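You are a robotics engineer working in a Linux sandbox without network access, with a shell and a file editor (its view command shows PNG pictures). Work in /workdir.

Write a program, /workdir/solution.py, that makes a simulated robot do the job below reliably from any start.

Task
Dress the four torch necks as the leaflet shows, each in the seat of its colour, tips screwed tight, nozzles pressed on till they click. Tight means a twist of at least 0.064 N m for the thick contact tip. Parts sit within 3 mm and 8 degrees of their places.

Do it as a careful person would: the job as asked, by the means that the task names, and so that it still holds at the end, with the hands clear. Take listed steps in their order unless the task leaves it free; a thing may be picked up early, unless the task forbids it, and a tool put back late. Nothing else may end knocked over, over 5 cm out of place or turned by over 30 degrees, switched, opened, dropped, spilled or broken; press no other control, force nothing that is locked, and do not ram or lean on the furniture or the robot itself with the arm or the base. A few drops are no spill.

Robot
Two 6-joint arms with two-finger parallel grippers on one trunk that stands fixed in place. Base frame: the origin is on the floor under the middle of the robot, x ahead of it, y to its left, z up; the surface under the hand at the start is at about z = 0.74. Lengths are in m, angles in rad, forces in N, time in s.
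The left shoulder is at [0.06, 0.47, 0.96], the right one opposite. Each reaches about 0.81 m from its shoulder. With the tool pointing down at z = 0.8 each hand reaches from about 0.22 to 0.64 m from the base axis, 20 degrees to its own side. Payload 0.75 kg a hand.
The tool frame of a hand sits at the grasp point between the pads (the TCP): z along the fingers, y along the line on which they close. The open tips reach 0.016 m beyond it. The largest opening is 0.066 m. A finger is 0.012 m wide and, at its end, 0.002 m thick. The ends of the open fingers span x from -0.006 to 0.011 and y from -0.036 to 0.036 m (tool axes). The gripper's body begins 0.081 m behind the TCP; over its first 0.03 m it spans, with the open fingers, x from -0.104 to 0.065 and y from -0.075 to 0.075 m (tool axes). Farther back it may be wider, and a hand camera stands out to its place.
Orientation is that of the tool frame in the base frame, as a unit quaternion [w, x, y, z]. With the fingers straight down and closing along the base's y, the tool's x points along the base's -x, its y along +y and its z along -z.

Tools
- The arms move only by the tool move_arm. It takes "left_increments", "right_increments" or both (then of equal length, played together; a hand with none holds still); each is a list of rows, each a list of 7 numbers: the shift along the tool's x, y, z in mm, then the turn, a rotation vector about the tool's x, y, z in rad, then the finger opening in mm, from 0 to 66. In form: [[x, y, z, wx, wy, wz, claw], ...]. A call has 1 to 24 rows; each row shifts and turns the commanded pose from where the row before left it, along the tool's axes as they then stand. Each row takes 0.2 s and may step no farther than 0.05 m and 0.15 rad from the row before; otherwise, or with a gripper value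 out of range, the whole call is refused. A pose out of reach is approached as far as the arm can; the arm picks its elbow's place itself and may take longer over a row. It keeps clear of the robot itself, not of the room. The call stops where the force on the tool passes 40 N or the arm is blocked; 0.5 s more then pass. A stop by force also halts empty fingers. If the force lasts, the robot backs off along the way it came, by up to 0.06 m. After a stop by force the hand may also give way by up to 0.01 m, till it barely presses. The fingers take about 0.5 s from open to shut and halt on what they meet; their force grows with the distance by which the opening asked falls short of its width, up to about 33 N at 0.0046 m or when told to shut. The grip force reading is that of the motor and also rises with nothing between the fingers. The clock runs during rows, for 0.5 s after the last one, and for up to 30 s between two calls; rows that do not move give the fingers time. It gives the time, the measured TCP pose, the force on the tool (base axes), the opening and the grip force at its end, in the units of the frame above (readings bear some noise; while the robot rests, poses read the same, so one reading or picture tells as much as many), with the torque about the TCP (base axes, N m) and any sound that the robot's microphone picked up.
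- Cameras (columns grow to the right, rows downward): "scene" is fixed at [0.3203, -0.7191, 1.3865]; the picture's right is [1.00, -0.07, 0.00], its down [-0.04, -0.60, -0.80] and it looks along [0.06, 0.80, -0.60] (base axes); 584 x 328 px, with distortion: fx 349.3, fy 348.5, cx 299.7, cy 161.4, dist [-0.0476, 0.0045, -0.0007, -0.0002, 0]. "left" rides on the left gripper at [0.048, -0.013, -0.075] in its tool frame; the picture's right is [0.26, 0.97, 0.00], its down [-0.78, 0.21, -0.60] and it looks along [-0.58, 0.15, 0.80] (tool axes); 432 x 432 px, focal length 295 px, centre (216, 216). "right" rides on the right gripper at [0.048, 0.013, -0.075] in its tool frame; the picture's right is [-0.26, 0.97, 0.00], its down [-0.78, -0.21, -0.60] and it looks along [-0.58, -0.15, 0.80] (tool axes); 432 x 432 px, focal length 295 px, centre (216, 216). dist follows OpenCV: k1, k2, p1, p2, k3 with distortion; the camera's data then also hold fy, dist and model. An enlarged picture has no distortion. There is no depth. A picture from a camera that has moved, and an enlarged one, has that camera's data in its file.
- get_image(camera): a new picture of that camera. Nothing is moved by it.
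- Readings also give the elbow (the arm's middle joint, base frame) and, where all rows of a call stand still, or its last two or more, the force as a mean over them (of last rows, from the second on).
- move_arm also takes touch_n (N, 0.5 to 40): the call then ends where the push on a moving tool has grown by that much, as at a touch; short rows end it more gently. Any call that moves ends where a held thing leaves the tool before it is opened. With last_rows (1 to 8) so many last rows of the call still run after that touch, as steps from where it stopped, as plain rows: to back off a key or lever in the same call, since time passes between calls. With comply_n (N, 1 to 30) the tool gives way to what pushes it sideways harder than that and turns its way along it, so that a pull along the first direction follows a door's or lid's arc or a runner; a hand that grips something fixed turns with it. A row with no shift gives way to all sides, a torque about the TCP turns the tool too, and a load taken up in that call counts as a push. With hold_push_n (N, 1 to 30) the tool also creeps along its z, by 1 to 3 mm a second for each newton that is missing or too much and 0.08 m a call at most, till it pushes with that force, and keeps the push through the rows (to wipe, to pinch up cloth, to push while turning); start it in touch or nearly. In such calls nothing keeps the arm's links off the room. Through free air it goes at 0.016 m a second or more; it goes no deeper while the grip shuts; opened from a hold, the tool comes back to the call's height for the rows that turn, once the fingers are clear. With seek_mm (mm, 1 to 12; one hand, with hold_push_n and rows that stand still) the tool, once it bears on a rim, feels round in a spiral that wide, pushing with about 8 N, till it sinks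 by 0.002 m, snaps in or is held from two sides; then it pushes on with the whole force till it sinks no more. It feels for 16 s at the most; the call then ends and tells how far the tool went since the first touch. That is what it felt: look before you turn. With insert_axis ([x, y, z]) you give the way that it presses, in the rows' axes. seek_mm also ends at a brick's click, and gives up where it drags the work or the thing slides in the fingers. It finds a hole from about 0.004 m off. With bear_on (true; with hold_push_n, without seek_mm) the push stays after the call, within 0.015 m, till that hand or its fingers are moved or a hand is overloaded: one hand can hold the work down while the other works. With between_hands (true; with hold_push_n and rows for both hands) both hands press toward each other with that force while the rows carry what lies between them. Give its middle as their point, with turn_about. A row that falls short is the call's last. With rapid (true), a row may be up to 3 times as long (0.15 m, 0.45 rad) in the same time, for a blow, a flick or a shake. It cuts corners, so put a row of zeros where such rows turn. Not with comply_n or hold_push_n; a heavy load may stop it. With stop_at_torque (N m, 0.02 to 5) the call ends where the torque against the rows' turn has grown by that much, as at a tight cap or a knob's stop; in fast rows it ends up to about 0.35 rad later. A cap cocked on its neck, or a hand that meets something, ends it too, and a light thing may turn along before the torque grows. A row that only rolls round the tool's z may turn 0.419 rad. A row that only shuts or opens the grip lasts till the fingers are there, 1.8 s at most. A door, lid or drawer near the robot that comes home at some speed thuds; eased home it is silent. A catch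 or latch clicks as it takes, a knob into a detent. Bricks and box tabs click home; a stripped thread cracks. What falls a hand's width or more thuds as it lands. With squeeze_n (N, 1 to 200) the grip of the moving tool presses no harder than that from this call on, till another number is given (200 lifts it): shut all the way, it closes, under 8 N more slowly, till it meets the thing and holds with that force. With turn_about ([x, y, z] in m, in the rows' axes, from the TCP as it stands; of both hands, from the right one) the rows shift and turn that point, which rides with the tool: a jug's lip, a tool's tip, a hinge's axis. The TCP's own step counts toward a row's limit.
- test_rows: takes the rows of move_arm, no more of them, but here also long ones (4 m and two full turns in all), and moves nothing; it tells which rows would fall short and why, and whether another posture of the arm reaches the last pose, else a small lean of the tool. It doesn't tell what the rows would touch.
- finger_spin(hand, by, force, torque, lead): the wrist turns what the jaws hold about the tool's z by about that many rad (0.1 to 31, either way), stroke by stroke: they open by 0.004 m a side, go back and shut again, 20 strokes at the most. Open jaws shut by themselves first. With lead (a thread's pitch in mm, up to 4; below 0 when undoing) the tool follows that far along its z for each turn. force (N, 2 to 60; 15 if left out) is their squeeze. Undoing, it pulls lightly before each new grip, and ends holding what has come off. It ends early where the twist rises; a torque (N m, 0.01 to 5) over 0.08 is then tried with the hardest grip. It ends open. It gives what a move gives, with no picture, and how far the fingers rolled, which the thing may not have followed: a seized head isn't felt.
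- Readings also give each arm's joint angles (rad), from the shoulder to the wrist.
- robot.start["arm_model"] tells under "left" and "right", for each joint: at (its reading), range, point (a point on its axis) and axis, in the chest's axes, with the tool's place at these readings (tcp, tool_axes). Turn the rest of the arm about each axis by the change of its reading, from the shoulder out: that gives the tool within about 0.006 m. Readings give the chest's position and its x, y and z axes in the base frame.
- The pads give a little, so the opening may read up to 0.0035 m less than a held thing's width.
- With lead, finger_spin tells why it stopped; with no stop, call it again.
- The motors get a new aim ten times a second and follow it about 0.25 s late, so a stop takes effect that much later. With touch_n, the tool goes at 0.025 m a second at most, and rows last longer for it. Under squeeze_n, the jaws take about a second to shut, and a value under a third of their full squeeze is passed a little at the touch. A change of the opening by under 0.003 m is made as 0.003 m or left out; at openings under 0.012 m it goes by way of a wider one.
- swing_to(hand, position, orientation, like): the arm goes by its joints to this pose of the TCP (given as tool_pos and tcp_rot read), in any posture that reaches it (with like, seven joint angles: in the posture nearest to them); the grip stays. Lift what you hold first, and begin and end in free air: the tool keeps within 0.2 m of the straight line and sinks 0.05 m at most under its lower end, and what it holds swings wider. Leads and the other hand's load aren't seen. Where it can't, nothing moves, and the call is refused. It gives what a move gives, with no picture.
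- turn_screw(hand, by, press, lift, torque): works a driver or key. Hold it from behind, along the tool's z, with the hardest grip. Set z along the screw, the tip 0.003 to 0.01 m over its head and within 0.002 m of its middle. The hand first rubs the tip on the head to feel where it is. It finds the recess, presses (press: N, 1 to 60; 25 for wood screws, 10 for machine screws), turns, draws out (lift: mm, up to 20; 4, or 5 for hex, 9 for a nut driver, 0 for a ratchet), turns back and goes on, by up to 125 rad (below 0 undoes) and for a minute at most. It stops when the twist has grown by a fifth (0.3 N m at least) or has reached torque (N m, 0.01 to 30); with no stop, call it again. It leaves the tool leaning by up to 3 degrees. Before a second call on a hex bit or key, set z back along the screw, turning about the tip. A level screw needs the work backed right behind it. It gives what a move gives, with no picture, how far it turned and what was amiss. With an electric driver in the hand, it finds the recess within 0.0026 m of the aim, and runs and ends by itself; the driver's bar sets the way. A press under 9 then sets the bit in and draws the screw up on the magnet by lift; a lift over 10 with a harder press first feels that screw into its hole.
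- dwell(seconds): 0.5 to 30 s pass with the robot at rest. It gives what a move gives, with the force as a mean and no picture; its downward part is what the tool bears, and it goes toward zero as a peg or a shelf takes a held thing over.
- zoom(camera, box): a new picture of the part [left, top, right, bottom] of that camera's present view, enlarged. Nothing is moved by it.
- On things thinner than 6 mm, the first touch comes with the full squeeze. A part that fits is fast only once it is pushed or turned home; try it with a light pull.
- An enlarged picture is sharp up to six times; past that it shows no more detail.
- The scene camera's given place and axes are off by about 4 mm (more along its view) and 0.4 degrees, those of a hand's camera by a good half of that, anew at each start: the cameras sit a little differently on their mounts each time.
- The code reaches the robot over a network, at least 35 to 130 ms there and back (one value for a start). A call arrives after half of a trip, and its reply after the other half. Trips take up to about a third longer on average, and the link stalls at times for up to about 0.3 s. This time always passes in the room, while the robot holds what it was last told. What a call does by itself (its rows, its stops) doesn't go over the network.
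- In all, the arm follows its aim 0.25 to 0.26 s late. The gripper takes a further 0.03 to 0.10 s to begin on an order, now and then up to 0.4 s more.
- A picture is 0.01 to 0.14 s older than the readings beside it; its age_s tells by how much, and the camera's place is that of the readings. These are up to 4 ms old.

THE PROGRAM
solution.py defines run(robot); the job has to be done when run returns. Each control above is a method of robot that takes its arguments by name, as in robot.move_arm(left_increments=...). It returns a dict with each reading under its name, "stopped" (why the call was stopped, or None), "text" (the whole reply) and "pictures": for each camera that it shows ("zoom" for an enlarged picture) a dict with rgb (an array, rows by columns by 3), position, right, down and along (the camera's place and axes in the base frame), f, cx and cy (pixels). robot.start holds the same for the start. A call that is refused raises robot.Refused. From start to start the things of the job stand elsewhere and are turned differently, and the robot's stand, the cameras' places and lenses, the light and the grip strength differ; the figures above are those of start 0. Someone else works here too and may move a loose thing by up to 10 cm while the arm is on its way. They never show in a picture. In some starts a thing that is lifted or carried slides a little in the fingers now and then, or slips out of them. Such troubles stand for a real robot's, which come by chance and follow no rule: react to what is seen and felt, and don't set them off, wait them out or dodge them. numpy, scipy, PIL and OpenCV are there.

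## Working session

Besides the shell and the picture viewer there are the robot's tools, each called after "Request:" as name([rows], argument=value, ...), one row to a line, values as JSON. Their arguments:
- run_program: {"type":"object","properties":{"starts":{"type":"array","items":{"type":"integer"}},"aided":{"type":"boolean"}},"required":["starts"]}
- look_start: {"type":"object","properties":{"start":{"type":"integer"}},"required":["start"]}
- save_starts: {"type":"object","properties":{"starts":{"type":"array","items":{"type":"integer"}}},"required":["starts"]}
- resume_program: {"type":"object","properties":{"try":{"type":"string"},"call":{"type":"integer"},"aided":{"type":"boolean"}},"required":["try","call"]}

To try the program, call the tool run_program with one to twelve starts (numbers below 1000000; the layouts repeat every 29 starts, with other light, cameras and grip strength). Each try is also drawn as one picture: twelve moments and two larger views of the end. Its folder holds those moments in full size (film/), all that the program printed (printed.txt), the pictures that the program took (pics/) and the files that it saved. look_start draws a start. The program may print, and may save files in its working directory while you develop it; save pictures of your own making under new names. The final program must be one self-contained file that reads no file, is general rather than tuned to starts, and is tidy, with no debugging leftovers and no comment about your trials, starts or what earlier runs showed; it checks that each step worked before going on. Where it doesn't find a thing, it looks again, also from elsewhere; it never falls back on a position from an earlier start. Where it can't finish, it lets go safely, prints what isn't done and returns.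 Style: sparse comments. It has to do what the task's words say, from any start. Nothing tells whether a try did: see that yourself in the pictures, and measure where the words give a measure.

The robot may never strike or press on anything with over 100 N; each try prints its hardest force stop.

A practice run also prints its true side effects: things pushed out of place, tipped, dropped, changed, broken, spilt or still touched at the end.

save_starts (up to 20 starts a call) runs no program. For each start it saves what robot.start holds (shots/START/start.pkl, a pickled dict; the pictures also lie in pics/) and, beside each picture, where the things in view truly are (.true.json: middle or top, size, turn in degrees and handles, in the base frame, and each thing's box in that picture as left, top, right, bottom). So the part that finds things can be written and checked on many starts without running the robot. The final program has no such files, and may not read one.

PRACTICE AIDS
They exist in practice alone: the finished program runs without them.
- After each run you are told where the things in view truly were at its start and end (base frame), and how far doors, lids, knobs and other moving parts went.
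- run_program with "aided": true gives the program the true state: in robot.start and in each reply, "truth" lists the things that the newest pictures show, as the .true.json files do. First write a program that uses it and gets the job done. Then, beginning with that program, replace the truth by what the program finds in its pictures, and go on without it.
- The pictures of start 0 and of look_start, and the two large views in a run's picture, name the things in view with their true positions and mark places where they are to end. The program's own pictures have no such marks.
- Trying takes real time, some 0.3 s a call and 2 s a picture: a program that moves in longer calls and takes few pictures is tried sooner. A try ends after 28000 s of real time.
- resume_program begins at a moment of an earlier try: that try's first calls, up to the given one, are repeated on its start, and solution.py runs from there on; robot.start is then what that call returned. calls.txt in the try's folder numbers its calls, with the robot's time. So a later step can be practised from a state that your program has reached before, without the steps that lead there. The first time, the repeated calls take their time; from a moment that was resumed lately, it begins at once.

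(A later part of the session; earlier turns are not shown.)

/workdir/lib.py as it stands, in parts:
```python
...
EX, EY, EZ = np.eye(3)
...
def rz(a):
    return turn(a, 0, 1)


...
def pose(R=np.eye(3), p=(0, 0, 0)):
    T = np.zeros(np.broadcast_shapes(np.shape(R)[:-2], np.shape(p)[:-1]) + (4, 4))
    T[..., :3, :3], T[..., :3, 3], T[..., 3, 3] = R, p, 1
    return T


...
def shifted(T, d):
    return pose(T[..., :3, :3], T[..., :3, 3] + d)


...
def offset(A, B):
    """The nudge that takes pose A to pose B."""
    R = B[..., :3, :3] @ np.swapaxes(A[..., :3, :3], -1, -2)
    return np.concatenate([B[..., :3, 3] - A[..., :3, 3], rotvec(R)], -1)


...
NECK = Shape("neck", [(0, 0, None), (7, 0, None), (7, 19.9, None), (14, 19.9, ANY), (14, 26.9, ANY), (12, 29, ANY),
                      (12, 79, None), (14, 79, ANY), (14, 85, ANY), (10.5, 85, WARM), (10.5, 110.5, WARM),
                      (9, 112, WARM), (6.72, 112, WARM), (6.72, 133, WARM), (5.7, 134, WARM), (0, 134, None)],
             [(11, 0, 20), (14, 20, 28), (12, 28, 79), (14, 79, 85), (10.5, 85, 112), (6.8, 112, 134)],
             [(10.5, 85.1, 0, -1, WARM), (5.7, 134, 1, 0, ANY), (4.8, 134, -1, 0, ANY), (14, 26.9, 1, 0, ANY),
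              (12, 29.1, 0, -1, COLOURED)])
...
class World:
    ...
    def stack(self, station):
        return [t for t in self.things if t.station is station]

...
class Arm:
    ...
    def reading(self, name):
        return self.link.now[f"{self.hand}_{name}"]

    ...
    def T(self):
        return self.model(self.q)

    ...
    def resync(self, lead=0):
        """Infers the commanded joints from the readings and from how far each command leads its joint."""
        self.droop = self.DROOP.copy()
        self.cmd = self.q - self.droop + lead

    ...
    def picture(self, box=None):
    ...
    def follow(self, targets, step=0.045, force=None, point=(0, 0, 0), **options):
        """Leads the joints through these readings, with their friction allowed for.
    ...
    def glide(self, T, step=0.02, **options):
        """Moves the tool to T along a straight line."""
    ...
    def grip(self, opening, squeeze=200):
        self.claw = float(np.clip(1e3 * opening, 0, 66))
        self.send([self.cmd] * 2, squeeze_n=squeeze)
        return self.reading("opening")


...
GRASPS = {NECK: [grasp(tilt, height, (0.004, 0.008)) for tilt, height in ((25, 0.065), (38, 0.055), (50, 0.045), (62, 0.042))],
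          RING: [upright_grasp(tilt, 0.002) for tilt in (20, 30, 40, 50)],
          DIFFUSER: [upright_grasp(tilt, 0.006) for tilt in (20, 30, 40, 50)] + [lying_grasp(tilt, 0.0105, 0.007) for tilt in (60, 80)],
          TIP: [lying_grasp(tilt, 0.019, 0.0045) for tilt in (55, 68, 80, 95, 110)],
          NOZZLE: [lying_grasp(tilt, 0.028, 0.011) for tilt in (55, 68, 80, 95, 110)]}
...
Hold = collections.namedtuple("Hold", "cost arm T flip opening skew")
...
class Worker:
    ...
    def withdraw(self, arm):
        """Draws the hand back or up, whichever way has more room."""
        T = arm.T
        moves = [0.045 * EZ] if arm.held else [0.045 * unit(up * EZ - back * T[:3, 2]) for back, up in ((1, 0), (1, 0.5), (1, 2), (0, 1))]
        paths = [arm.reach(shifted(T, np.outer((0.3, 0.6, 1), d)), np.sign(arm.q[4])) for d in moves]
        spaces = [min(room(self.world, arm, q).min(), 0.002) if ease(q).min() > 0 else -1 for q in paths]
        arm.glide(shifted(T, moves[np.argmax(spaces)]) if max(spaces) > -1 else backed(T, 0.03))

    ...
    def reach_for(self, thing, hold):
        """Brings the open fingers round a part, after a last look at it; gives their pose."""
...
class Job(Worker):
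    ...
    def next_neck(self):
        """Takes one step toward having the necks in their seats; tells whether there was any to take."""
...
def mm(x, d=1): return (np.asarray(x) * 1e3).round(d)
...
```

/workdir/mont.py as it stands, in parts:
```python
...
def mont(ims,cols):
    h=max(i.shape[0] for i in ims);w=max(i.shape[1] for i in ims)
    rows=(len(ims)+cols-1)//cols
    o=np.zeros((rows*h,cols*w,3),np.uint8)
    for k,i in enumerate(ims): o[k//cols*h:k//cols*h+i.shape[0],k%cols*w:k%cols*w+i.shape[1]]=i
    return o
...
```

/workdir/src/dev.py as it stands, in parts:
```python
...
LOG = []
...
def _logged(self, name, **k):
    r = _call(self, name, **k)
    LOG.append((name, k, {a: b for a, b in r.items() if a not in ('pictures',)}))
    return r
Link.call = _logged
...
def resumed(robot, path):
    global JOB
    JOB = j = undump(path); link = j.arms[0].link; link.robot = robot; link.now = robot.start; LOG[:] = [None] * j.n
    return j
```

```bash
cd /workdir && grep -v sight runs/029_start2/notes.txt | cut -c1-200
```

```text
#6 10 mount left 2 0.9550561797752809 [ 1.5  1.   1.   1.   0.3 -4.3]
#29 54 mount left 11 0.9847328244274809 [ 1.6  0.9  1.   0.3 -0.7 -5.7]
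#42 73 mount right 2 0.9644670050761421 [ 0.6 -0.6 -2.2  3.6  1.2 -2.8]
#65 112 mount right 11 0.9767666989351403 [ 0.5 -0.5 -2.3  4.2  2.3 -2.5]
#71 121 SURVEY [('r', -210, -117), ('r', -60, -13), ('r', -43, 182), ('r', -181, 34), ('d', -63, 51), ('d', -165, -272), ('d', -149, -332), ('d', -209, -67), ('t', 100, -231), ('t', -67, 128), ('t', -
#71 121 TAKE nozzle [ 64.  -5. 754.] left cost 1.7 tilt 32 az -67 op 39 skew 0.3 q [-37  62  49 -26  44   7]
#75 143   table nozzle 0.71/200 [ -0.2  -1.  -13.4]
#85 154   width 26.6
#85 154 SETDOWN nozzle
#95 167   sink [ 1.4 -0.9  8.8] F [-1.7, 8.8, 8.7] op 0.0266
#95 167   letgo [-217.  117.  754.] err [ 1.7 -1.1  9. ] op 0.0266 clicks 0
#98 170   table nozzle 0.39/246 [-0.5  1.1 49.4]
#98 170 !! SETBACK the nozzle is not where it was seen < lose refit set_down relocate clear_corners
#98 170 RECOVER
#115 196 SURVEY [('r', -60, -13), ('r', -43, 182), ('r', -210, -117), ('r', -181, 34), ('d', -165, -272), ('d', -63, 51), ('d', -149, -332), ('d', -209, -67), ('t', -139, 145), ('t', -69, 128), ('t', 
#115 196 TAKE nozzle [112. -68. 754.] right cost 0.9 tilt 27 az 51 op 34 skew 0.0 q [ 35  62  49  14  41 121]
#118 208   table nozzle 0.39/244 [-0.4  0.4  0.5]
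#118 208 !! SETBACK the nozzle is not where it was seen < lose refit reach_for take relocate
#118 208   width 0.0
#118 208 RECOVER
#133 230 SURVEY [('r', -60, -13), ('r', -210, -117), ('r', -181, 34), ('r', -43, 182), ('d', -63, 51), ('d', -149, -332), ('d', -165, -272), ('d', -209, -67), ('t', -68, 127), ('t', 101, -232), ('t', 
#133 230 TAKE nozzle [113. -68. 754.] right cost 1.1 tilt 33 az 70 op 39 skew -0.3 q [ 31  64  46  31  44 -50]
#136 240   table nozzle 0.51/244 [  -7.     3.4 -125. ]
#145 251   width 27.4
#145 251 SETDOWN nozzle
#154 262   sink [ 1.  -0.3 -0.2] F [-1.0, -0.5, 0.8] op 0.027
#154 262   letgo [-108. -205.  754.] err [ 0.7 -0.4  0.2] op 0.027 clicks 0
#157 265   table nozzle 0.20/245 [ -0.7   1.  -37.6]
#157 265 !! SETBACK the nozzle is not where it was seen < lose refit set_down relocate clear_corners
#157 265 RECOVER
#172 289 SURVEY [('r', -60, -13), ('r', -43, 182), ('r', -210, -117), ('r', -181, 34), ('d', -149, -332), ('d', -63, 51), ('d', -165, -272), ('d', -209, -67), ('t', -139, 144), ('t', 121, 262), ('t', 
#172 289 TAKE green neck [-95. 245. 811.] left cost 0.0 tilt 50 az 95 op 33 skew 0.0 q [ -45   48   82   25   94 -152]
#174 300   refit neck 0.66/509 [-0.3  0.9  0.2]
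#182 309   width 23.2
#183 309   hand neck 0.74/395 [-1.6 -0.2  0.4  3.3 -1.  -3.9] 
#184 309   hand neck 0.84/695 [-0.1 -0.1  0.1  2.3 -4.7 -0. ] yaw 0.1
#184 309 PUT green neck the green seat left az 180 q [-43  61  52 -57  39  74]
#189 319   hand neck 0.86/563 [ 0.5  0.1 -0.4 -0.7 10.4  0.9] 
#190 319   hand neck 0.84/694 [-0.1  0.   0.2  3.4 -4.3  2.7] yaw 179.8
#190 319   locate target 0.60/126 [-0.2  1.2  0.5]
#199 329   sink [ 1.4  0.  -0.1] F [-5.2, 5.7, 0.5] op 0.0232
#202 330   hand neck 0.85/566 [ 0.1  0.  -0.1 -0.6  3.4  0.7] 
#203 330   hand neck 0.88/694 [-0.1  0.   0.1  2.  -3.2  1.5] yaw 179.7
#203 330   locate target 0.59/123 [-0.5  1.3  0.8]
#212 340   sink [-1.2 -1.1 -1.5] F [-4.9, 4.2, 0.8] op 0.0232
#215 341   hand neck 0.87/564 [ 0.1 -0.  -0.1 -0.   2.3  0. ] 
#216 341   hand neck 0.86/694 [-0.1  0.   0.2  0.2 -5.  -0.3] yaw -179.6
#216 341   locate target 0.58/127 [-0.4  0.8  0.4]
#222 348   sink [-1.6 -1.4 -5.2] F [-7.6, 6.3, 1.5] op 0.0232
#223 349   letgo [  -0. -107.  752.] err [ 0.3 -1.5  0.7] op 0.0232 clicks 0
#227 352   confirm green neck 0.81/872 [-0.1 -0.2  0.4] home True
#227 352 TAKE red neck [ 45. 245. 811.] left cost 0.0 tilt 38 az -110 op 33 skew 0.0 q [ -8  47  75 -43  73 117]
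#229 356   refit neck 0.66/493 [ 0.2 -0.2  0.7]
#238 366   width 23.2
#239 366   hand neck 0.82/433 [-1.   0.4 -0.2 -3.9  7.4  3.1] 
#240 366   hand neck 0.84/731 [-0.1 -0.  -0.   8.  -3.8 10.6] yaw 59.6
#240 366 PUT red neck the red seat left az 180 q [-59  63  41  35  68 -84]
#245 374   hand neck 0.83/632 [ 0.6 -0.  -0.1  0.9  9.6 -0.8] 
#246 374   hand neck 0.85/736 [-0.2 -0.   0.  -4.5 -6.7 -5.6] yaw -179.5
#246 374   locate target 0.50/58 [-0.2  0.6 -0.4]
#255 384   sink [ 0.1  0.5 -5. ] F [-7.3, 11.3, -0.8] op 0.0232
#259 388   letgo [ -0. -35. 751.] err [ 0.6 -0.1  1.1] op 0.0232 clicks 0
#263 391   confirm red neck 0.86/870 [0.3 0.  0.1] home True
#263 391 TAKE blue neck [-165.  245.  811.] left cost 0.0 tilt 25 az 55 op 33 skew 0.0 q [ -51   17  122   27   54 -130]
#265 396   refit neck 0.67/553 [-0.3  0.6  0.1]
#274 406   width 23.6
#275 406   hand neck 0.72/418 [-0.9  0.2 -0.  -2.1 -4.4  1. ] 
#276 406   hand neck 0.82/692 [ -0.1   0.   -0.1  -8.4  -2.3 -17. ] yaw 145.6
#276 406 PUT blue neck the blue seat left az 0 q [-37  46  67 -28  55  64]
#280 413   hand neck 0.80/617 [ 0.3  0.1  0.4 -0.4  5.6  0.2] 
#281 413   hand neck 0.82/692 [-0.1  0.  -0.1 -1.5 -2.5 -2.4] yaw 0.3
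#281 413   locate target 0.58/139 [-0.   0.6  0.5]
#290 423   sink [2.4 1.3 0.2] F [-6.1, 5.2, 5.5] op 0.0236
#293 424   hand neck 0.84/622 [ 0.2 -0.1 -0.1  2.   4.  -1. ] 
#294 424   hand neck 0.85/689 [-0.  -0.  -0.   3.5 -1.2  7.7] yaw -1.0
#294 424   locate target 0.62/124 [0.  0.5 0.6]
#300 431   sink [-1.5 -0.8 -2. ] F [-5.4, 5.0, 0.7] op 0.0236
#303 432   hand neck 0.80/614 [ 0.  -0.   0.1  0.4  1.2 -0.2] 
#304 432   hand neck 0.82/689 [-0.1  0.  -0.1 -0.7 -2.4 -0.7] yaw 0.3
#304 432   locate target 0.50/115 [-0.4 -0.5 -0.2]
#312 441   sink [-1.1 -0.6 -6.6] F [-4.5, 3.5, 0.0] op 0.0236
#313 442   letgo [ -0.  35. 752.] err [ 0.2 -1.   0.4] op 0.0236 clicks 0
#317 445   confirm blue neck 0.79/940 [-0.  -0.2  0.3] home True
#317 445 TAKE white neck [-25. 245. 811.] left cost 0.0 tilt 25 az 5 op 33 skew 0.0 q [-33  22 115  30  29 -67]
#319 450   refit neck 0.68/551 [0.1 0.5 0.8]
#326 458   width 23.6
#327 458   hand neck 0.70/420 [ 0.4  0.   0.7  0.4  3.2 -0.2] 
#328 458   hand neck 0.66/696 [ -0.2   0.    0.   -5.7  -5.3 -10.8] yaw 20.7
#328 458 PUT white neck the white seat left az 0 q [-42  33  91  15  36 -42]
#332 461   hand neck 0.69/626 [-0.1  0.   0.4 -0.2 -1.2  0.1] 
#333 461   hand neck 0.73/698 [-0.1 -0.  -0.2  7.2 -5.1 15.3] yaw -0.7
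#333 461   locate target 0.79/66 [-0.3 -0.2  0.4]
#341 470   sink [ 0.4  0.7 -4.4] F [-2.0, 2.1, -0.4] op 0.0236
#342 472   letgo [ -0. 108. 752.] err [0.8 0.3 0.3] op 0.0236 clicks 0
#346 474   confirm white neck 0.75/938 [0.7 0.  0.1] home True
#346 474 TAKE ring [-181.   34.  745.] right cost 0.0 tilt 20 az 60 op 37 skew 0.0 q [66 46 79  0 33 12]
#350 485   table ring 0.00/177 [0. 0. 0.]
#350 485 !! SETBACK the ring is not where it was seen < lose refit reach_for take fetch
#350 485   width 27.4
#350 485 RECOVER
#365 508 SURVEY [('r', -173, -41), ('r', -60, -13), ('r', -210, -117), ('r', -43, 182), ('d', -63, 51), ('d', -149, -332), ('d', -165, -272), ('d', -209, -67), ('t', -68, 127), ('t', 95, -229), ('t', 
#365 508 TAKE ring [-210. -117.  745.] right cost 0.0 tilt 30 az 110 op 37 skew 0.0 q [  48   30  118   64   29 -112]
#368 518   table ring 0.90/167 [ 0.8 -0.5  0. ]
#374 526   width 28.1
#375 526   hand ring 0.98/124 [ -2.1  -0.3   2.6   6.2 -20.4  -3.5] 
#375 526 PUT ring the red seat right az 275 q [ 51  40  72 -14  41  39]
#379 531   hand ring 0.90/248 [ 0.8  0.2 -1.1 -4.3 12.   2.4] 
#379 531   locate target 0.79/312 [ 0.3  0.2 -0.5]
#382 535   sink [-0.9 -0.9 -5.5] F [-3.6, -5.2, 0.7] op 0.0281
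#386 540   letgo [  0. -36. 836.] err [0.6 1.2 1.4] op 0.0281 clicks 0
#390 542   confirm ring 0.94/202 [-0.   0.4  0.1] home True
#390 542 TAKE ring [-173.  -41.  745.] right cost 0.0 tilt 20 az 30 op 37 skew 0.0 q [ 65  38  96 -19  30  56]
#392 545   table ring 0.91/177 [ 0.5 -0.1 -0. ]
#401 555   width 28.1
#402 555   hand ring 0.51/142 [-1.4 -0.1  0.3 -1.9 -1.5  0.7] 
#402 555 PUT ring the green seat right az 15 q [41 34 81  5 43 -2]
#406 559   hand ring 0.92/280 [ 0.2  0.  -0.1  2.4 -1.7 -0.9] 
#406 559   locate target 0.68/333 [ 0.2  0.3 -0.4]
#413 567   sink [-0.4 -0.2 -6.9] F [-2.8, -1.5, 0.4] op 0.0281
#417 571   letgo [   0. -108.  836.] err [-0.3  0.2  1.1] op 0.0281 clicks 0
#421 574   confirm ring 1.00/170 [-0.1 -0.2  0.3] home True
#421 574 TAKE ring [-43. 182. 745.] left cost 0.0 tilt 20 az -100 op 37 skew 0.0 q [-26  37  99 -33  43  94]
#424 582   table ring 0.94/176 [-0.1 -0.1 -0. ]
#429 588   width 28.9
#430 588   hand ring 0.95/144 [-1.8  0.1  0.8  5.7 -3.3 -2.1] 
#430 588 PUT ring the white seat left az 65 q [-39  31  87  -1  44  -7]
#434 592   hand ring 0.92/296 [ 0.6 -0.1 -0.8 -5.2 11.5  1.9] 
#434 592   locate target 0.62/324 [ 0.5 -0.3 -0.2]
#436 595   sink [-0.9  0.7 -4.7] F [-3.9, 3.0, 0.4] op 0.0289
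#440 600   letgo [  1. 108. 837.] err [ 0.1 -0.3  0.8] op 0.0289 clicks 0
#444 602   confirm ring 0.91/220 [0.4 0.1 0.3] home True
#444 602 TAKE ring [-60. -13. 745.] right cost 0.0 tilt 40 az 20 op 37 skew 0.0 q [ 61  48  84 -56  28  93]
#447 611   table ring 0.95/148 [0.2 0.2 0. ]
#456 622   width 28.9
#457 622   hand ring 0.87/105 [-1.9 -0.2 -0.4 -1.  -9.3  0.8] 
#457 622 PUT ring the blue seat right az 10 q [ 56  48  62 -25  36  47]
#461 626   hand ring 0.83/212 [ 0.1  0.   0.1  3.8 -0.3 -3.1] 
#461 626   locate target 0.89/256 [ 0.6  0.4 -0.9]
#469 635   sink [-0.7 -1.2 -6.3] F [-5.2, -7.6, 0.8] op 0.0289
#473 640   letgo [  1.  36. 836.] err [-0.1 -0.3  2. ] op 0.0289 clicks 0
#477 642   confirm ring 0.97/154 [-0.2 -0.1  0.1] home True
```

```bash
cd /workdir && ls runs/029_start0 | head -100 | tr '\n' ' '; ls runs/029_start0/pics | wc -l; ls runs/029_start0/film; sed -n 215,235p runs/029_start0/calls.txt | cut -c1-260; cat mont.py
```

```text
calls.txt f0077_table51.jpg f0077_table94.jpg f0080_table73.jpg f0097_table0.jpg f0118_table64.jpg f0137_table25.jpg f0160_refit.jpg f0168_hand.jpg f0169_hand.jpg f0173_hand.jpg f0174_hand.jpg f0174_locate.jpg f0186_hand.jpg f0187_hand.jpg f0187_locate.jpg f0199_hand.jpg f0200_hand.jpg f0200_locate.jpg f0214_confirm.jpg f0218_refit.jpg f0281_refit.jpg f0287_hand.jpg f0288_hand.jpg f0293_hand.jpg f0294_hand.jpg f0294_locate.jpg f0311_confirm.jpg f0313_refit.jpg f0321_hand.jpg f0322_hand.jpg f0325_hand.jpg f0326_hand.jpg f0329_hand.jpg f0330_hand.jpg f0333_hand.jpg f0334_hand.jpg f0338_hand.jpg f0339_hand.jpg f0351_hand.jpg f0352_hand.jpg f0364_hand.jpg f0365_hand.jpg f0373_hand.jpg f0374_hand.jpg f0386_hand.jpg f0387_hand.jpg f0399_hand.jpg f0400_hand.jpg film film.png notes.txt pics printed.txt solution.py state0074.pkl state0077.pkl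 state0116.pkl state0156.pkl state0167.pkl state0214.pkl state0278.pkl state0286.pkl state0311.pkl state0320.pkl state0324.pkl state0328.pkl state0332.pkl views.pkl 262
00_0s.png
01_27s.png
02_53s.png
03_77s.png
04_105s.png
05_137s.png
06_174s.png
07_218s.png
08_275s.png
09_343s.png
10_431s.png
11_528s.png
215 314.8 s move_arm
216 320.2 s move_arm
217 321.5 s move_arm
218 321.6 s get_image
219 322.6 s move_arm
220 323.7 s move_arm
221 324.7 s move_arm
222 325.6 s move_arm
223 326.6 s move_arm
224 327.7 s move_arm
225 328.8 s move_arm
226 329.9 s move_arm
227 331.2 s move_arm
228 332.3 s move_arm
229 333.6 s move_arm
230 335.4 s move_arm
231 336.5 s move_arm
232 339.1 s move_arm
233 339.1 s get_image
234 343.3 s move_arm
235 343.4 s get_image
import pickle,sys,numpy as np,cv2
def mont(ims,cols):
    h=max(i.shape[0] for i in ims);w=max(i.shape[1] for i in ims)
    rows=(len(ims)+cols-1)//cols
    o=np.zeros((rows*h,cols*w,3),np.uint8)
    for k,i in enumerate(ims): o[k//cols*h:k//cols*h+i.shape[0],k%cols*w:k%cols*w+i.shape[1]]=i
    return o
if __name__=='__main__':
    for g in range(2):
        ims=[]
        for s in range(g*10,g*10+10):
            d=pickle.load(open(f'shots/{s}/start.pkl','rb'))
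            im=d['pictures']['scene']['rgb'][...,::-1].copy()
            cv2.putText(im,str(s),(5,20),0,0.7,(0,255,255),2)
            ims.append(im)
            print(s,d['pictures']['scene']['position'],d['left_tool_pos'],d['right_tool_pos'],d['chest position'],d['pictures']['scene']['rgb'].shape,d['pictures']['left']['f'],d['pictures']['left']['rgb'].shape, d['pictures']['left'].get('dist'))
        cv2.imwrite(f'v/scenes{g}.png',mont(ims,3))
```

```bash
cd /workdir && cat > mm.py <<'E'
import sys,cv2,glob
from mont import mont
# usage: mm.py out cols scale files...
out,cols,sc=sys.argv[1],int(sys.argv[2]),float(sys.argv[3]); ims=[]
for p in sys.argv[4:]:
    for f in sorted(glob.glob(p)):
        im=cv2.imread(f)
        n=max(1,round(im.shape[1]/im.shape[0])) if f.endswith('jpg') else 1
        w=im.shape[1]//n
        for k in range(n):
            s=cv2.resize(im[:,k*w:(k+1)*w],None,fx=sc*432/im.shape[0],fy=sc*432/im.shape[0],interpolation=cv2.INTER_AREA)
            cv2.putText(s,f.split('/')[-1][:-4],(3,14),0,0.45,(0,0,255),1); ims.append(s)
cv2.imwrite('v/'+out+'.jpg',mont(ims,cols),[1,88])
E
R=runs/029_start0; python mm.py a 4 0.75 $R/f0097* $R/f0137* runs/029_start2/f0098* runs/029_start2/f0157* runs/029_start2/f0118* $R/f0218* $R/f0313* $R/f0321*
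```

```text
(no output)
```

View /workdir/v/a.jpg

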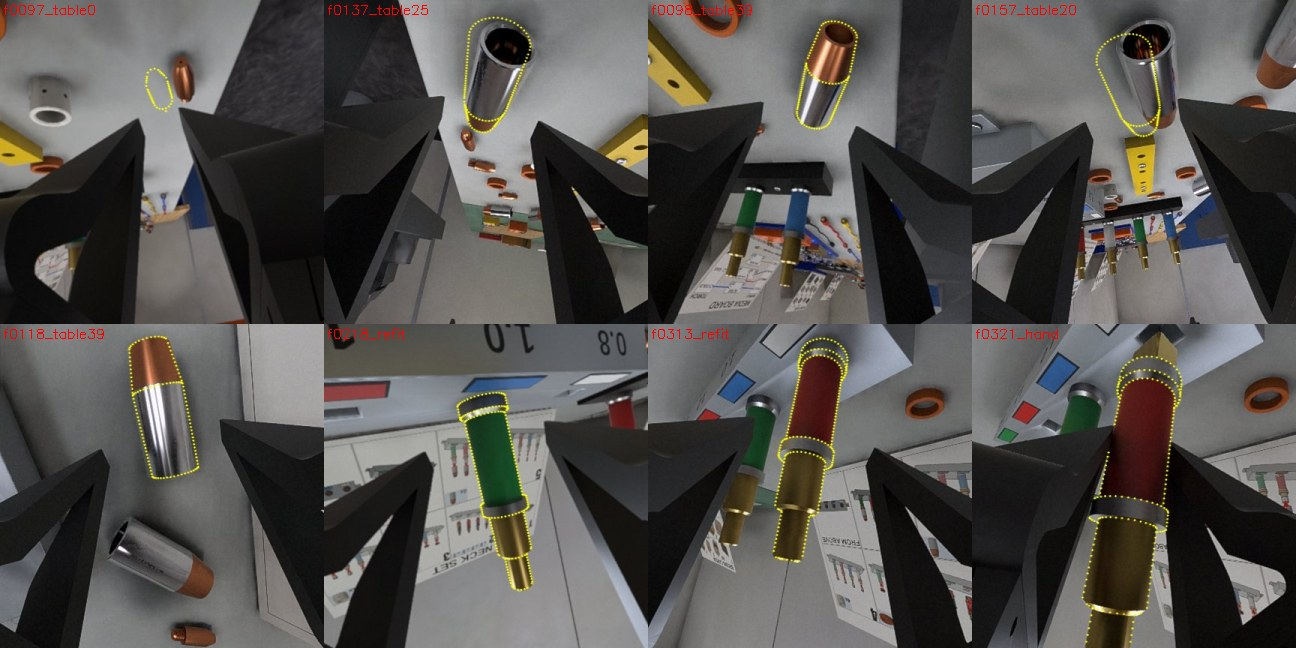

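```bash
cd /workdir && python - <<'E'
s=open('src/dev.py').read()
s=s.replace("""    LOG.append((name, k, {a: b for a, b in r.items() if a not in ('pictures',)}))
""","""    LOG.append(None)
    if name not in ('get_image', 'zoom') and JOB is not None:
        hand = k.get('hand') or ('left' if 'left_increments' in k else 'right'); a = JOB.arms[hand == 'right']; self.now = r if 'clock' in r else self.now
        rows = k.get(hand + '_increments', [])
        with open('moves.txt', 'a') as f:
            print('#%d %.1f %s n%d' % (len(LOG), r.get('clock', 0), hand[0], len(rows)), 'p', mm(a.T[:3, 3]), 'q', np.degrees(a.q).round(1), 'F', r.get(hand + '_ft_force'), 'M', r.get(hand + '_wrist_torque'),
                  'op', r.get(hand + '_opening'), r.get(hand + '_grip_force'), {x: y for x, y in k.items() if 'increments' not in x} or '', (r.get('stopped') or '')[:90],
                  *[l[:120] for l in r['text'].splitlines() if l.startswith('heard')], file=f)
        if 'seek_mm' in k or name != 'move_arm': open('moves.txt', 'a').write('    ' + ' | '.join(l for l in r['text'].splitlines() if not l.startswith(('left_', 'right_', 'chest', 'clock')))[:500] + '\\n')
""")
open('src/dev.py','w').write(s)
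E
cat > r2.py <<'E'

def run(robot):
    job = resumed(robot, '/workdir/runs/029_start0/state0214.pkl')
    try:
        job.next_neck()
    except Exception:
        traceback.print_exc(file=sys.stdout)
    job.arms[1].picture()
E
./mk r2.py
```

```text
(no output)
```

Request:
resume_program(try="029_start0", call=214)

```text
start 0: the program ran to its end; ended at 330 s after 13 calls; force stops 1, the hardest at 40 N; side effects: tn neck3 is still touched; picture: runs/030_start0/film.png
truly, at the start (base frame, m): white torch neck middle [0.5, 0.265, 0.811], turned -70.0 degrees; insulator ring middle [0.629, 0.141, 0.745], turned 88.0 degrees; gas diffuser middle [0.594, -0.113, 0.749], turned -132.0 degrees; blue torch neck middle [0.36, 0.265, 0.811], turned -125.0 degrees; insulator ring middle [0.316, -0.09, 0.745], turned -31.0 degrees; gas diffuser middle [0.351, 0.038, 0.749], turned -39.0 degrees; red torch neck middle [0.57, 0.265, 0.811], turned -30.0 degrees; insulator ring middle [0.355, -0.016, 0.745], turned -119.0 degrees; gas diffuser middle [0.455, 0.087, 0.749], turned -87.0 degrees; green torch neck middle [0.43, 0.265, 0.811], turned -90.0 degrees; insulator ring middle [0.408, 0.147, 0.745], turned -70.0 degrees; gas diffuser middle [0.643, -0.193, 0.749], turned 53.0 degrees; thick contact tip middle [0.647, -0.102, 0.746], turned -142.0 degrees; wide gas nozzle middle [0.537, -0.258, 0.754], turned -117.0 degrees; thick contact tip middle [0.291, -0.023, 0.746], turned -13.0 degrees; wide gas nozzle middle [0.338, -0.29, 0.754], turned 27.0 degrees
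truly, at the end (base frame, m): white torch neck middle [0.5, 0.265, 0.811], turned -70.0 degrees; insulator ring middle [0.629, 0.141, 0.745], turned 88.0 degrees; gas diffuser middle [0.594, -0.113, 0.749], turned -132.0 degrees; blue torch neck middle [0.36, 0.265, 0.811], turned -125.0 degrees; insulator ring middle [0.316, -0.09, 0.745], turned -31.0 degrees; gas diffuser middle [0.351, 0.038, 0.749], turned -39.0 degrees; red torch neck middle [0.57, 0.265, 0.811], turned -30.0 degrees; insulator ring middle [0.355, -0.016, 0.745], turned -119.0 degrees; green torch neck middle [0.522, 0.054, 0.82], turned -90.0 degrees; gas diffuser middle [0.643, -0.193, 0.749], turned 53.0 degrees; thick contact tip middle [0.277, 0.043, 0.746], turned -170.0 degrees; wide gas nozzle middle [0.537, -0.258, 0.754], turned -117.0 degrees; thick contact tip middle [0.291, -0.023, 0.746], turned -13.0 degrees; wide gas nozzle middle [0.338, -0.29, 0.754], turned 27.0 degrees; thick contact tip middle [0.504, 0.194, 0.746], turned -148.0 degrees; wide gas nozzle middle [0.427, -0.247, 0.754], turned -103.0 degrees
Traceback (most recent call last):
  File "solution.py", line 2178, in run
    job.next_neck()
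    ~~~~~~~~~~~~~^^
  File "solution.py", line 2136, in g
    r = f(self, *a, **k); return r
  File "solution.py", line 1934, in next_neck
    self.take(neck, Hold(0, self.arms[k[0]], T, flips[k], 2 * NECK.radius + 0.005, 0))
    ~~~~~~~~~^^^^^^^^^^^^^^^^^^^^^^^^^^^^^^^^^^^^^^^^^^^^^^^^^^^^^^^^^^^^^^^^^^^^^^^^^
  File "solution.py", line 2136, in g
    r = f(self, *a, **k); return r
  File "solution.py", line 1580, in take
    arm.glide(shifted(T, 0.04 * EZ))
    ~~~~~~~~~^^^^^^^^^^^^^^^^^^^^^^^
  File "solution.py", line 816, in glide
    self.follow(targets[1:], 1.5 * step, **options)
    ~~~~~~~~~~~^^^^^^^^^^^^^^^^^^^^^^^^^^^^^^^^^^^^
  File "solution.py", line 795, in follow
    stopped = self.send(path + [last], **options)
  File "solution.py", line 775, in send
    raise Setback(reply["stopped"])
<run_path>.Setback: stopped in row 4 (right hand): the force on the tool passed its limit at 40 N (the readings are from after the stop); the commanded pose is now the measured one
```

```bash
cd /workdir && cat runs/030_start0/moves.txt runs/030_start0/notes.txt; ls runs/030_start0/pics runs/030_start0/film
```

```text
#215 314.4 l n18 p [-252.8  447.9 1047.2] q [  1.  -28.6 119.5  -1.2  88.    1.3] F [2.8, -0.4, 1.1] M [0.0, -0.07, -0.09] op 0.038 0.1  
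#216 319.9 r n24 p [ -9.   -1.6 905.8] q [ 51.3  40.3  84.4  54.7 -20.  -45.5] F [-4.7, -4.7, 1.5] M [-0.01, 0.09, 0.03] op 0.0524 0.0  
#217 321.2 r n4 p [-35.3   9.7 809. ] q [ 54.   49.7  82.6  56.7 -20.4 -47.4] F [-2.9, -2.7, 3.9] M [-0.03, -0.04, 0.0] op 0.0524 0.1  
#219 322.3 r n2 p [-35.2   9.3 808.8] q [ 54.   49.7  82.6  57.4 -20.3 -47.8] F [-2.9, -2.3, 2.3] M [-0.06, 0.02, 0.02] op 0.0407 0.0 {'squeeze_n': 200} 
#220 323.4 r n3 p [-12.2  25.2 808.7] q [ 53.2  54.1  74.1  63.2 -19.1 -53.7] F [-5.0, -5.0, 3.8] M [0.01, -0.03, -0.05] op 0.0407 0.0  
#221 324.4 r n2 p [-12.5  25.3 807.6] q [ 53.3  54.3  74.   64.  -19.3 -54.4] F [-3.8, -4.0, 4.1] M [0.0, -0.09, -0.06] op 0.0407 0.0  
#222 325.3 r n2 p [-13.4  26.5 808. ] q [ 53.4  54.3  74.   62.9 -19.4 -53.6] F [0.1, 0.2, 0.1] M [-0.06, 0.09, 0.03] op 0.0407 0.0  
#223 326.3 r n2 p [ -3.4  34.3 802.5] q [ 53.   57.1  69.2  68.  -18.  -59.3] F [-4.9, -5.0, 3.9] M [0.03, -0.05, -0.1] op 0.0407 0.0  
#224 327.2 r n2 p [ -3.9  33.5 800.9] q [ 53.   57.1  69.2  69.6 -17.9 -60.9] F [-0.3, -0.2, -0.2] M [-0.03, 0.06, 0.02] op 0.0407 0.0  
#225 328.4 r n2 p [ -3.9  33.8 801.2] q [ 53.   57.1  69.2  69.3 -17.9 -60.4] F [-1.1, -0.8, 0.0] M [-0.02, -0.02, 0.04] op 0.0232 32.9 {'squeeze_n': 200} 
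#226 329.7 r n4 p [ -6.6  31.6 803. ] q [ 52.8  56.   69.9  75.  -16.2 -66.4] F [1.7, 0.4, -2.3] M [-0.12, 0.2, 0.02] op 0.0232 33.2  stopped in row 4 (right hand): the force on the tool passed its limit at 40 N (the reading
#214 310 TAKE green neck [ -0.  36. 820.] right cost 0.0 tilt 62 az 35 op 33 skew 0.0 q [ 53  57  70  67 -18 -59]
#218 321   refit neck 0.75/456 [ 0.7  0.6 -0.8]
#226 330 !! SETBACK stopped in row 4 (right hand): the force on the tool passed its limit at 40 N (the readings are from after the stop); the commanded pose is now the measured one < send follow glide take next_neck
#226 330   width 23.2
runs/030_start0/film:
00_0s.png
01_20s.png
02_47s.png
03_64s.png
04_84s.png
05_105s.png
06_137s.png
07_164s.png
08_194s.png
09_231s.png
10_290s.png
11_330s.png

runs/030_start0/pics:
249_zoom.json
249_zoom.png
253_right.json
253_right.png
263_right.json
263_right.png
```

```bash
cd /workdir && cat > r2.py <<'E'

def run(robot):
    job = resumed(robot, '/workdir/runs/029_start0/state0214.pkl')
    arm = job.arms[1]; st = job.world.seats[1]; neck = job.world.stack(st)[0]
    for az, g, mode in ((35, 3, 'step'), (35, 3, 'slow'), (35, 3, 'comply'), (35,3,'step')):
        T = pose(rz(np.radians(az)), neck.T[:3, 3]) @ GRASPS[NECK][g]
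        T = job.reach_for(neck, Hold(0, arm, T, -1, 0.033, 0))
        arm.width = arm.grip(0); T = arm.T
        def show(tag):
            print(mode, tag, (offset(T, arm.T) * [1e3, 1e3, 1e3, 57.3, 57.3, 57.3]).round(1), arm.reading('ft_force'))
        try:
            if mode == 'step':
                for h in (0.002, 0.005, 0.008, 0.012, 0.015):
                    arm.glide(shifted(T, h * EZ), force=1.0 * EZ); show(h)
            elif mode == 'slow':
                arm.glide(shifted(T, 0.015 * EZ), 0.001, force=1.0 * EZ); show(15)
            else:
                arm.glide(shifted(T, 0.015 * EZ), 0.003, force=1.0 * EZ, comply_n=2); show(15)
        except Setback as e:
            print(e); show('stop')
        arm.glide(shifted(T, 0.004 * EZ), 0.003, force=0 * EZ); show('back')
        arm.grip(0.034); arm.resync(); job.withdraw(arm)
E
./mk r2.py
```

```text
(no output)
```

Request:
resume_program(try="029_start0", call=214)

```text
start 0: the program ran to its end; ended at 399 s after 66 calls; force stops 0; side effects: none; picture: runs/031_start0/film.png
truly, at the start (base frame, m): white torch neck middle [0.5, 0.265, 0.811], turned -70.0 degrees; insulator ring middle [0.629, 0.141, 0.745], turned 88.0 degrees; gas diffuser middle [0.594, -0.113, 0.749], turned -132.0 degrees; blue torch neck middle [0.36, 0.265, 0.811], turned -125.0 degrees; insulator ring middle [0.316, -0.09, 0.745], turned -31.0 degrees; gas diffuser middle [0.351, 0.038, 0.749], turned -39.0 degrees; red torch neck middle [0.57, 0.265, 0.811], turned -30.0 degrees; insulator ring middle [0.355, -0.016, 0.745], turned -119.0 degrees; gas diffuser middle [0.455, 0.087, 0.749], turned -87.0 degrees; green torch neck middle [0.43, 0.265, 0.811], turned -90.0 degrees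; insulator ring middle [0.408, 0.147, 0.745], turned -70.0 degrees; gas diffuser middle [0.643, -0.193, 0.749], turned 53.0 degrees; thick contact tip middle [0.647, -0.102, 0.746], turned -142.0 degrees; wide gas nozzle middle [0.537, -0.258, 0.754], turned -117.0 degrees; thick contact tip middle [0.291, -0.023, 0.746], turned -13.0 degrees; wide gas nozzle middle [0.338, -0.29, 0.754], turned 27.0 degrees
truly, at the end (base frame, m): white torch neck middle [0.5, 0.265, 0.811], turned -70.0 degrees; insulator ring middle [0.629, 0.141, 0.745], turned 88.0 degrees; gas diffuser middle [0.594, -0.113, 0.749], turned -132.0 degrees; blue torch neck middle [0.36, 0.265, 0.811], turned -125.0 degrees; insulator ring middle [0.316, -0.09, 0.745], turned -31.0 degrees; gas diffuser middle [0.351, 0.038, 0.749], turned -39.0 degrees; red torch neck middle [0.57, 0.265, 0.811], turned -30.0 degrees; insulator ring middle [0.355, -0.016, 0.745], turned -119.0 degrees; green torch neck middle [0.525, 0.056, 0.819], turned -90.0 degrees; gas diffuser middle [0.643, -0.193, 0.749], turned 53.0 degrees; thick contact tip middle [0.277, 0.043, 0.746], turned -170.0 degrees; wide gas nozzle middle [0.537, -0.258, 0.754], turned -117.0 degrees; thick contact tip middle [0.291, -0.023, 0.746], turned -13.0 degrees; wide gas nozzle middle [0.338, -0.29, 0.754], turned 27.0 degrees; thick contact tip middle [0.504, 0.194, 0.746], turned -148.0 degrees; wide gas nozzle middle [0.427, -0.247, 0.754], turned -103.0 degrees
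step 0.002 [-0.5 -0.3  0.4 -0.2  0.3 -0.2] [5.4, 7.0, -5.9]
step 0.005 [-0.7 -0.4  0.4  0.1  0.2 -0.2] [5.6, 7.9, -7.4]
step 0.008 [-1.1 -0.6  0.7 -0.1  0.5 -0.3] [6.6, 8.8, -9.5]
step 0.012 [-1.3 -0.7  0.8 -0.3  0.7 -0.3] [8.9, 11.2, -12.4]
step 0.015 [-1.5 -1.   1.  -0.3  0.9 -0.3] [12.3, 15.3, -15.6]
step back [-1.1 -0.8  0.7  0.1  0.5 -0.4] [-0.6, 0.2, 0.5]
slow 15 [-1.4 -1.4  2.  -0.6  1.3 -0.4] [8.8, 9.5, -12.9]
slow back [-1.1 -1.3  1.  -0.2  0.5 -0.2] [-5.1, -3.8, 6.3]
comply 15 [-1.9 -0.7  1.  -1.7  2.1  0. ] [4.2, 5.7, -11.0]
comply back [ 0.1  0.8 -0.1 -1.2  1.1  0.1] [-5.6, -4.9, 3.6]
step 0.002 [-0.4  0.2  0.1  0.   0.1 -0.1] [5.2, 6.3, -6.3]
step 0.005 [-0.5  0.   0.2 -0.1  0.2  0.1] [8.9, 10.0, -10.2]
step 0.008 [-1.2 -0.9  0.9 -0.2  0.5 -0.1] [8.1, 9.9, -10.9]
step 0.012 [-1.6 -1.2  1.3 -0.4  0.8 -0.1] [10.2, 12.3, -13.8]
step 0.015 [-1.7 -1.6  1.2 -0.6  1.  -0. ] [16.4, 18.6, -19.0]
step back [-1.5 -0.9  1.1 -0.3  0.2 -0.1] [-5.9, -6.3, 5.6]
```

```bash
cd /workdir && cat > r2.py <<'E'

def run(robot):
    job = resumed(robot, '/workdir/runs/029_start0/state0214.pkl')
    arm = job.arms[1]; st = job.world.seats[1]; neck = job.world.stack(st)[0]
    for az, g, mode in ((35, 3, 'force'), (35, 3, 'shoulder'), (35, 3, 'force2')):
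        T = pose(rz(np.radians(az)), neck.T[:3, 3]) @ GRASPS[NECK][g]
        T = job.reach_for(neck, Hold(0, arm, T, -1, 0.033, 0))
        arm.width = arm.grip(0); T = arm.T
        def show(tag):
            print(mode, tag, (offset(T, arm.T) * [1e3, 1e3, 1e3, 57.3, 57.3, 57.3]).round(1), arm.reading('ft_force'))
        try:
            if mode == 'force':
                for f in (3, 6, 9, 12, 16, 20):
                    arm.glide(shifted(T, (arm.T[2, 3] - T[2, 3] + 0.001) * EZ), force=f * EZ); show(f)
                    if arm.T[2, 3] - T[2, 3] > 0.012: break
            elif mode == 'force2':
                for f in (5, 10, 15, 20):
                    arm.glide(shifted(arm.T, 0.001 * EZ), force=f * EZ); show(f)
                    if arm.T[2, 3] - T[2, 3] > 0.012: break
            else:
                q = arm.q
                for f in (0.3, 0.6, 0.9, 1.2, 1.6):
                    arm.follow([q - np.radians(f) * np.eye(6)[1]], force=0 * EZ); show(f)
                    if arm.T[2, 3] - T[2, 3] > 0.012: break
        except Setback as e:
            print(e); show('stop')
        arm.glide(shifted(T, 0.004 * EZ), 0.003, force=0 * EZ); show('back')
        arm.grip(0.034); arm.resync(); job.withdraw(arm)
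E
./mk r2.py
```

```text
(no output)
```

Request:
resume_program(try="029_start0", call=214)

```text
start 0: the program ran to its end; ended at 383 s after 55 calls; force stops 0; side effects: none; picture: runs/032_start0/film.png
truly, at the start (base frame, m): white torch neck middle [0.5, 0.265, 0.811], turned -70.0 degrees; insulator ring middle [0.629, 0.141, 0.745], turned 88.0 degrees; gas diffuser middle [0.594, -0.113, 0.749], turned -132.0 degrees; blue torch neck middle [0.36, 0.265, 0.811], turned -125.0 degrees; insulator ring middle [0.316, -0.09, 0.745], turned -31.0 degrees; gas diffuser middle [0.351, 0.038, 0.749], turned -39.0 degrees; red torch neck middle [0.57, 0.265, 0.811], turned -30.0 degrees; insulator ring middle [0.355, -0.016, 0.745], turned -119.0 degrees; gas diffuser middle [0.455, 0.087, 0.749], turned -87.0 degrees; green torch neck middle [0.43, 0.265, 0.811], turned -90.0 degrees; insulator ring middle [0.408, 0.147, 0.745], turned -70.0 degrees; gas diffuser middle [0.643, -0.193, 0.749], turned 53.0 degrees; thick contact tip middle [0.647, -0.102, 0.746], turned -142.0 degrees; wide gas nozzle middle [0.537, -0.258, 0.754], turned -117.0 degrees; thick contact tip middle [0.291, -0.023, 0.746], turned -13.0 degrees; wide gas nozzle middle [0.338, -0.29, 0.754], turned 27.0 degrees
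truly, at the end (base frame, m): white torch neck middle [0.5, 0.265, 0.811], turned -70.0 degrees; insulator ring middle [0.629, 0.141, 0.745], turned 88.0 degrees; gas diffuser middle [0.594, -0.113, 0.749], turned -132.0 degrees; blue torch neck middle [0.36, 0.265, 0.811], turned -125.0 degrees; insulator ring middle [0.316, -0.09, 0.745], turned -31.0 degrees; gas diffuser middle [0.351, 0.038, 0.749], turned -39.0 degrees; red torch neck middle [0.57, 0.265, 0.811], turned -30.0 degrees; insulator ring middle [0.355, -0.016, 0.745], turned -119.0 degrees; green torch neck middle [0.525, 0.056, 0.819], turned -89.0 degrees; gas diffuser middle [0.643, -0.193, 0.749], turned 53.0 degrees; thick contact tip middle [0.277, 0.043, 0.746], turned -170.0 degrees; wide gas nozzle middle [0.537, -0.258, 0.754], turned -117.0 degrees; thick contact tip middle [0.291, -0.023, 0.746], turned -13.0 degrees; wide gas nozzle middle [0.338, -0.29, 0.754], turned 27.0 degrees; wide gas nozzle middle [0.427, -0.247, 0.754], turned -103.0 degrees; thick contact tip middle [0.342, -0.154, 0.746], turned 17.0 degrees
force 3 [ 0.1 -0.2  0.1  0.1  0.3 -0.3] [4.5, 4.3, -6.1]
force 6 [ 0.1 -0.1  0.5  0.2  0.2 -0.4] [3.5, 3.6, -7.8]
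force 9 [ 0.1  0.3  2.7 -0.1  0.  -0. ] [-0.3, 1.4, -8.1]
force 12 [ 0.5  0.6  8.5  0.2 -0.3 -0.4] [-1.4, 0.2, -8.8]
force 16 [ 0.9  1.1  9.6  0.2 -0.4 -0.2] [1.6, 5.4, -13.6]
force 20 [ 0.9  1.3 10.6 -0.1 -0.4 -0.3] [1.0, 3.5, -15.8]
force back [ 0.6  0.4  6.8  0.1 -0.3 -0.2] [3.3, 5.7, 1.2]
shoulder 0.3 [ 0.3 -0.1  0.3  0.2  0.1  0. ] [3.2, 3.5, -5.8]
shoulder 0.6 [ 0.3  0.   1.2 -0.1 -0.  -0.1] [0.7, -0.6, -5.3]
shoulder 0.9 [ 0.3 -0.5  0.8  0.2  0.1 -0.2] [4.4, 4.3, -7.7]
shoulder 1.2 [-0.1 -0.4  1.3  0.   0.2 -0.4] [-0.4, 0.1, -5.7]
shoulder 1.6 [ 0.4 -0.1  3.6  0.4  0.2 -0.3] [1.0, 1.9, -7.1]
shoulder back [-0.1 -0.2  3.2  0.   0.2 -0.1] [5.5, 5.3, -5.5]
force2 5 [-0.1 -0.1  0.7  0.1  0.2 -0.2] [3.1, 4.1, -7.0]
force2 10 [ 0.   0.2  3.9  0.1  0.  -0.2] [-1.6, 0.2, -8.3]
force2 15 [ 0.5  0.9  7.7  0.3 -0.4 -0.5] [1.0, 2.7, -13.1]
force2 20 [ 3.3  2.8 14.6  0.8 -1.3 -0.8] [3.3, 6.5, -14.8]
force2 back [ 1.8  1.4  9.8  0.2 -0.6  0. ] [2.2, 2.5, 4.3]
```

```bash
cd /workdir && R=runs/029_start0; python mm.py a 4 0.75 $R/f0339* $R/f0174_hand* ; grep -n "seek_mm" e*.py x*.py src_old*/*.py | cut -c1-260 | head
```

```text
e9.py:15:    for k, (dx, dy, yaw, opt) in enumerate([(0, 0, 0, {}), (0.0015, 0.001, 0, {}), (0, 0, 0.1, {}), (0.003, -0.002, 0, dict(seek_mm=5)), (0, 0, 0, dict(seek_mm=3))]):
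```

View /workdir/v/a.jpg

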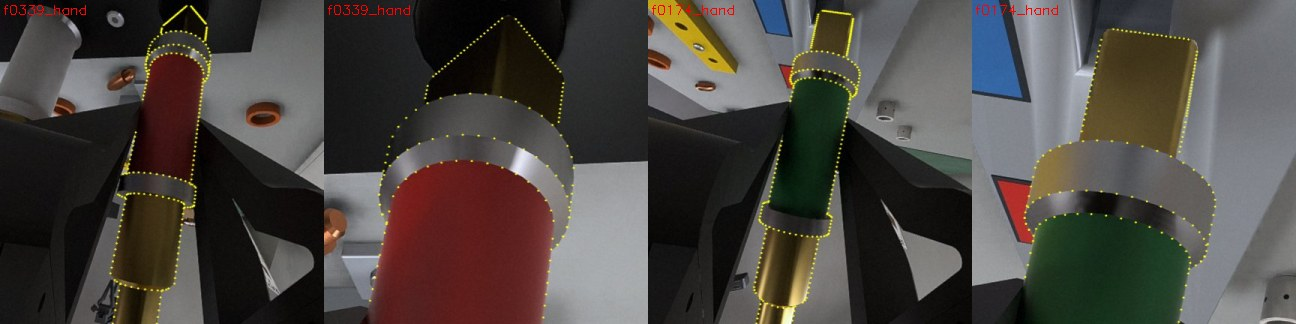

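```bash
cd /workdir && cat e9.py | cut -c1-220; grep -ln "stroke\|squeeze" e*.py x*.py; ls -t x*.py e2*.py | head
```

```text
def run(robot):
    S = resume(robot, '/workdir/runs/010_start0/s1.pkl'); link, L, R, w = S['link'], S['L'], S['R'], S['w']
    for t in w.things + [L.held]: t.shape = {s.name: s for s in (NECK, RING, DIFFUSER, TIP, NOZZLE)}[t.shape.name]
    L.resync(); R.resync(); nk = L.held
    v = L.picture(); z = zoom_at(L, apply(L.T @ nk.T, 0.01 * EZ), 0.05, v); yaw_fit(L, v, z)
    seat = SEATS[1]
    def at(h, dx=0, dy=0, yaw=0): return pose(rz(np.pi + yaw), seat + (dx, dy, h)) @ inv(nk.T)
    def foot(tag):
        W = L.T @ nk.T; print(tag, 't %.1f' % link.now['clock'], 'foot', ((W[:3, 3] - seat) * 1e3).round(2), 'tilt', np.degrees(W[:2, 2]).round(1), 'yaw', np.degrees(wrap(np.arctan2(W[1, 0], W[0, 0]) - np.pi)).round(1), 
    go(w, L, at(0.03)); foot('above')
    def fine(T):
        for k in range(5):
            L.follow([L.reach(T)]); foot('   settle')
            if np.linalg.norm(apply(L.T @ nk.T, (0, 0, 0)) - apply(T @ nk.T, (0, 0, 0))) < 0.0007: break
    for k, (dx, dy, yaw, opt) in enumerate([(0, 0, 0, {}), (0.0015, 0.001, 0, {}), (0, 0, 0.1, {}), (0.003, -0.002, 0, dict(seek_mm=5)), (0, 0, 0, dict(seek_mm=3))]):
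        L.glide(at(0.004, dx, dy, yaw)); foot('near'); fine(at(0.004, dx, dy, yaw))
        if k == 0: v = L.picture(); zoom_at(L, seat, 0.05, v)
        push(L, -EZ, 10, 15 if not opt else 3, **opt); say(L); foot('pushed %d' % k)
        v = L.picture()
        T, sh, n = fit_in_hand(NECK, nk.T, [v], (2, 1, 0.5)); print('   slip', sh, (offset(nk.T, T) * 1e3).round(1))
        if k < 4:
            s = L.glide(shifted(L.T, 0.03 * EZ), step=0.01); foot('lifted %s' % s)
            v = L.picture(); z = zoom_at(L, apply(L.T @ nk.T, 0.01 * EZ), 0.05, v); yaw_fit(L, v, z)
    L.grip(0.045); foot('open'); L.glide(shifted(L.T, -0.05 * L.T[:3, 2])); v = L.picture()
    dump('views.pkl', VIEWS)
e16.py
e17.py
e18.py
e21.py
e20.py
x3.py
x2.py
x1.py
e2.py
```

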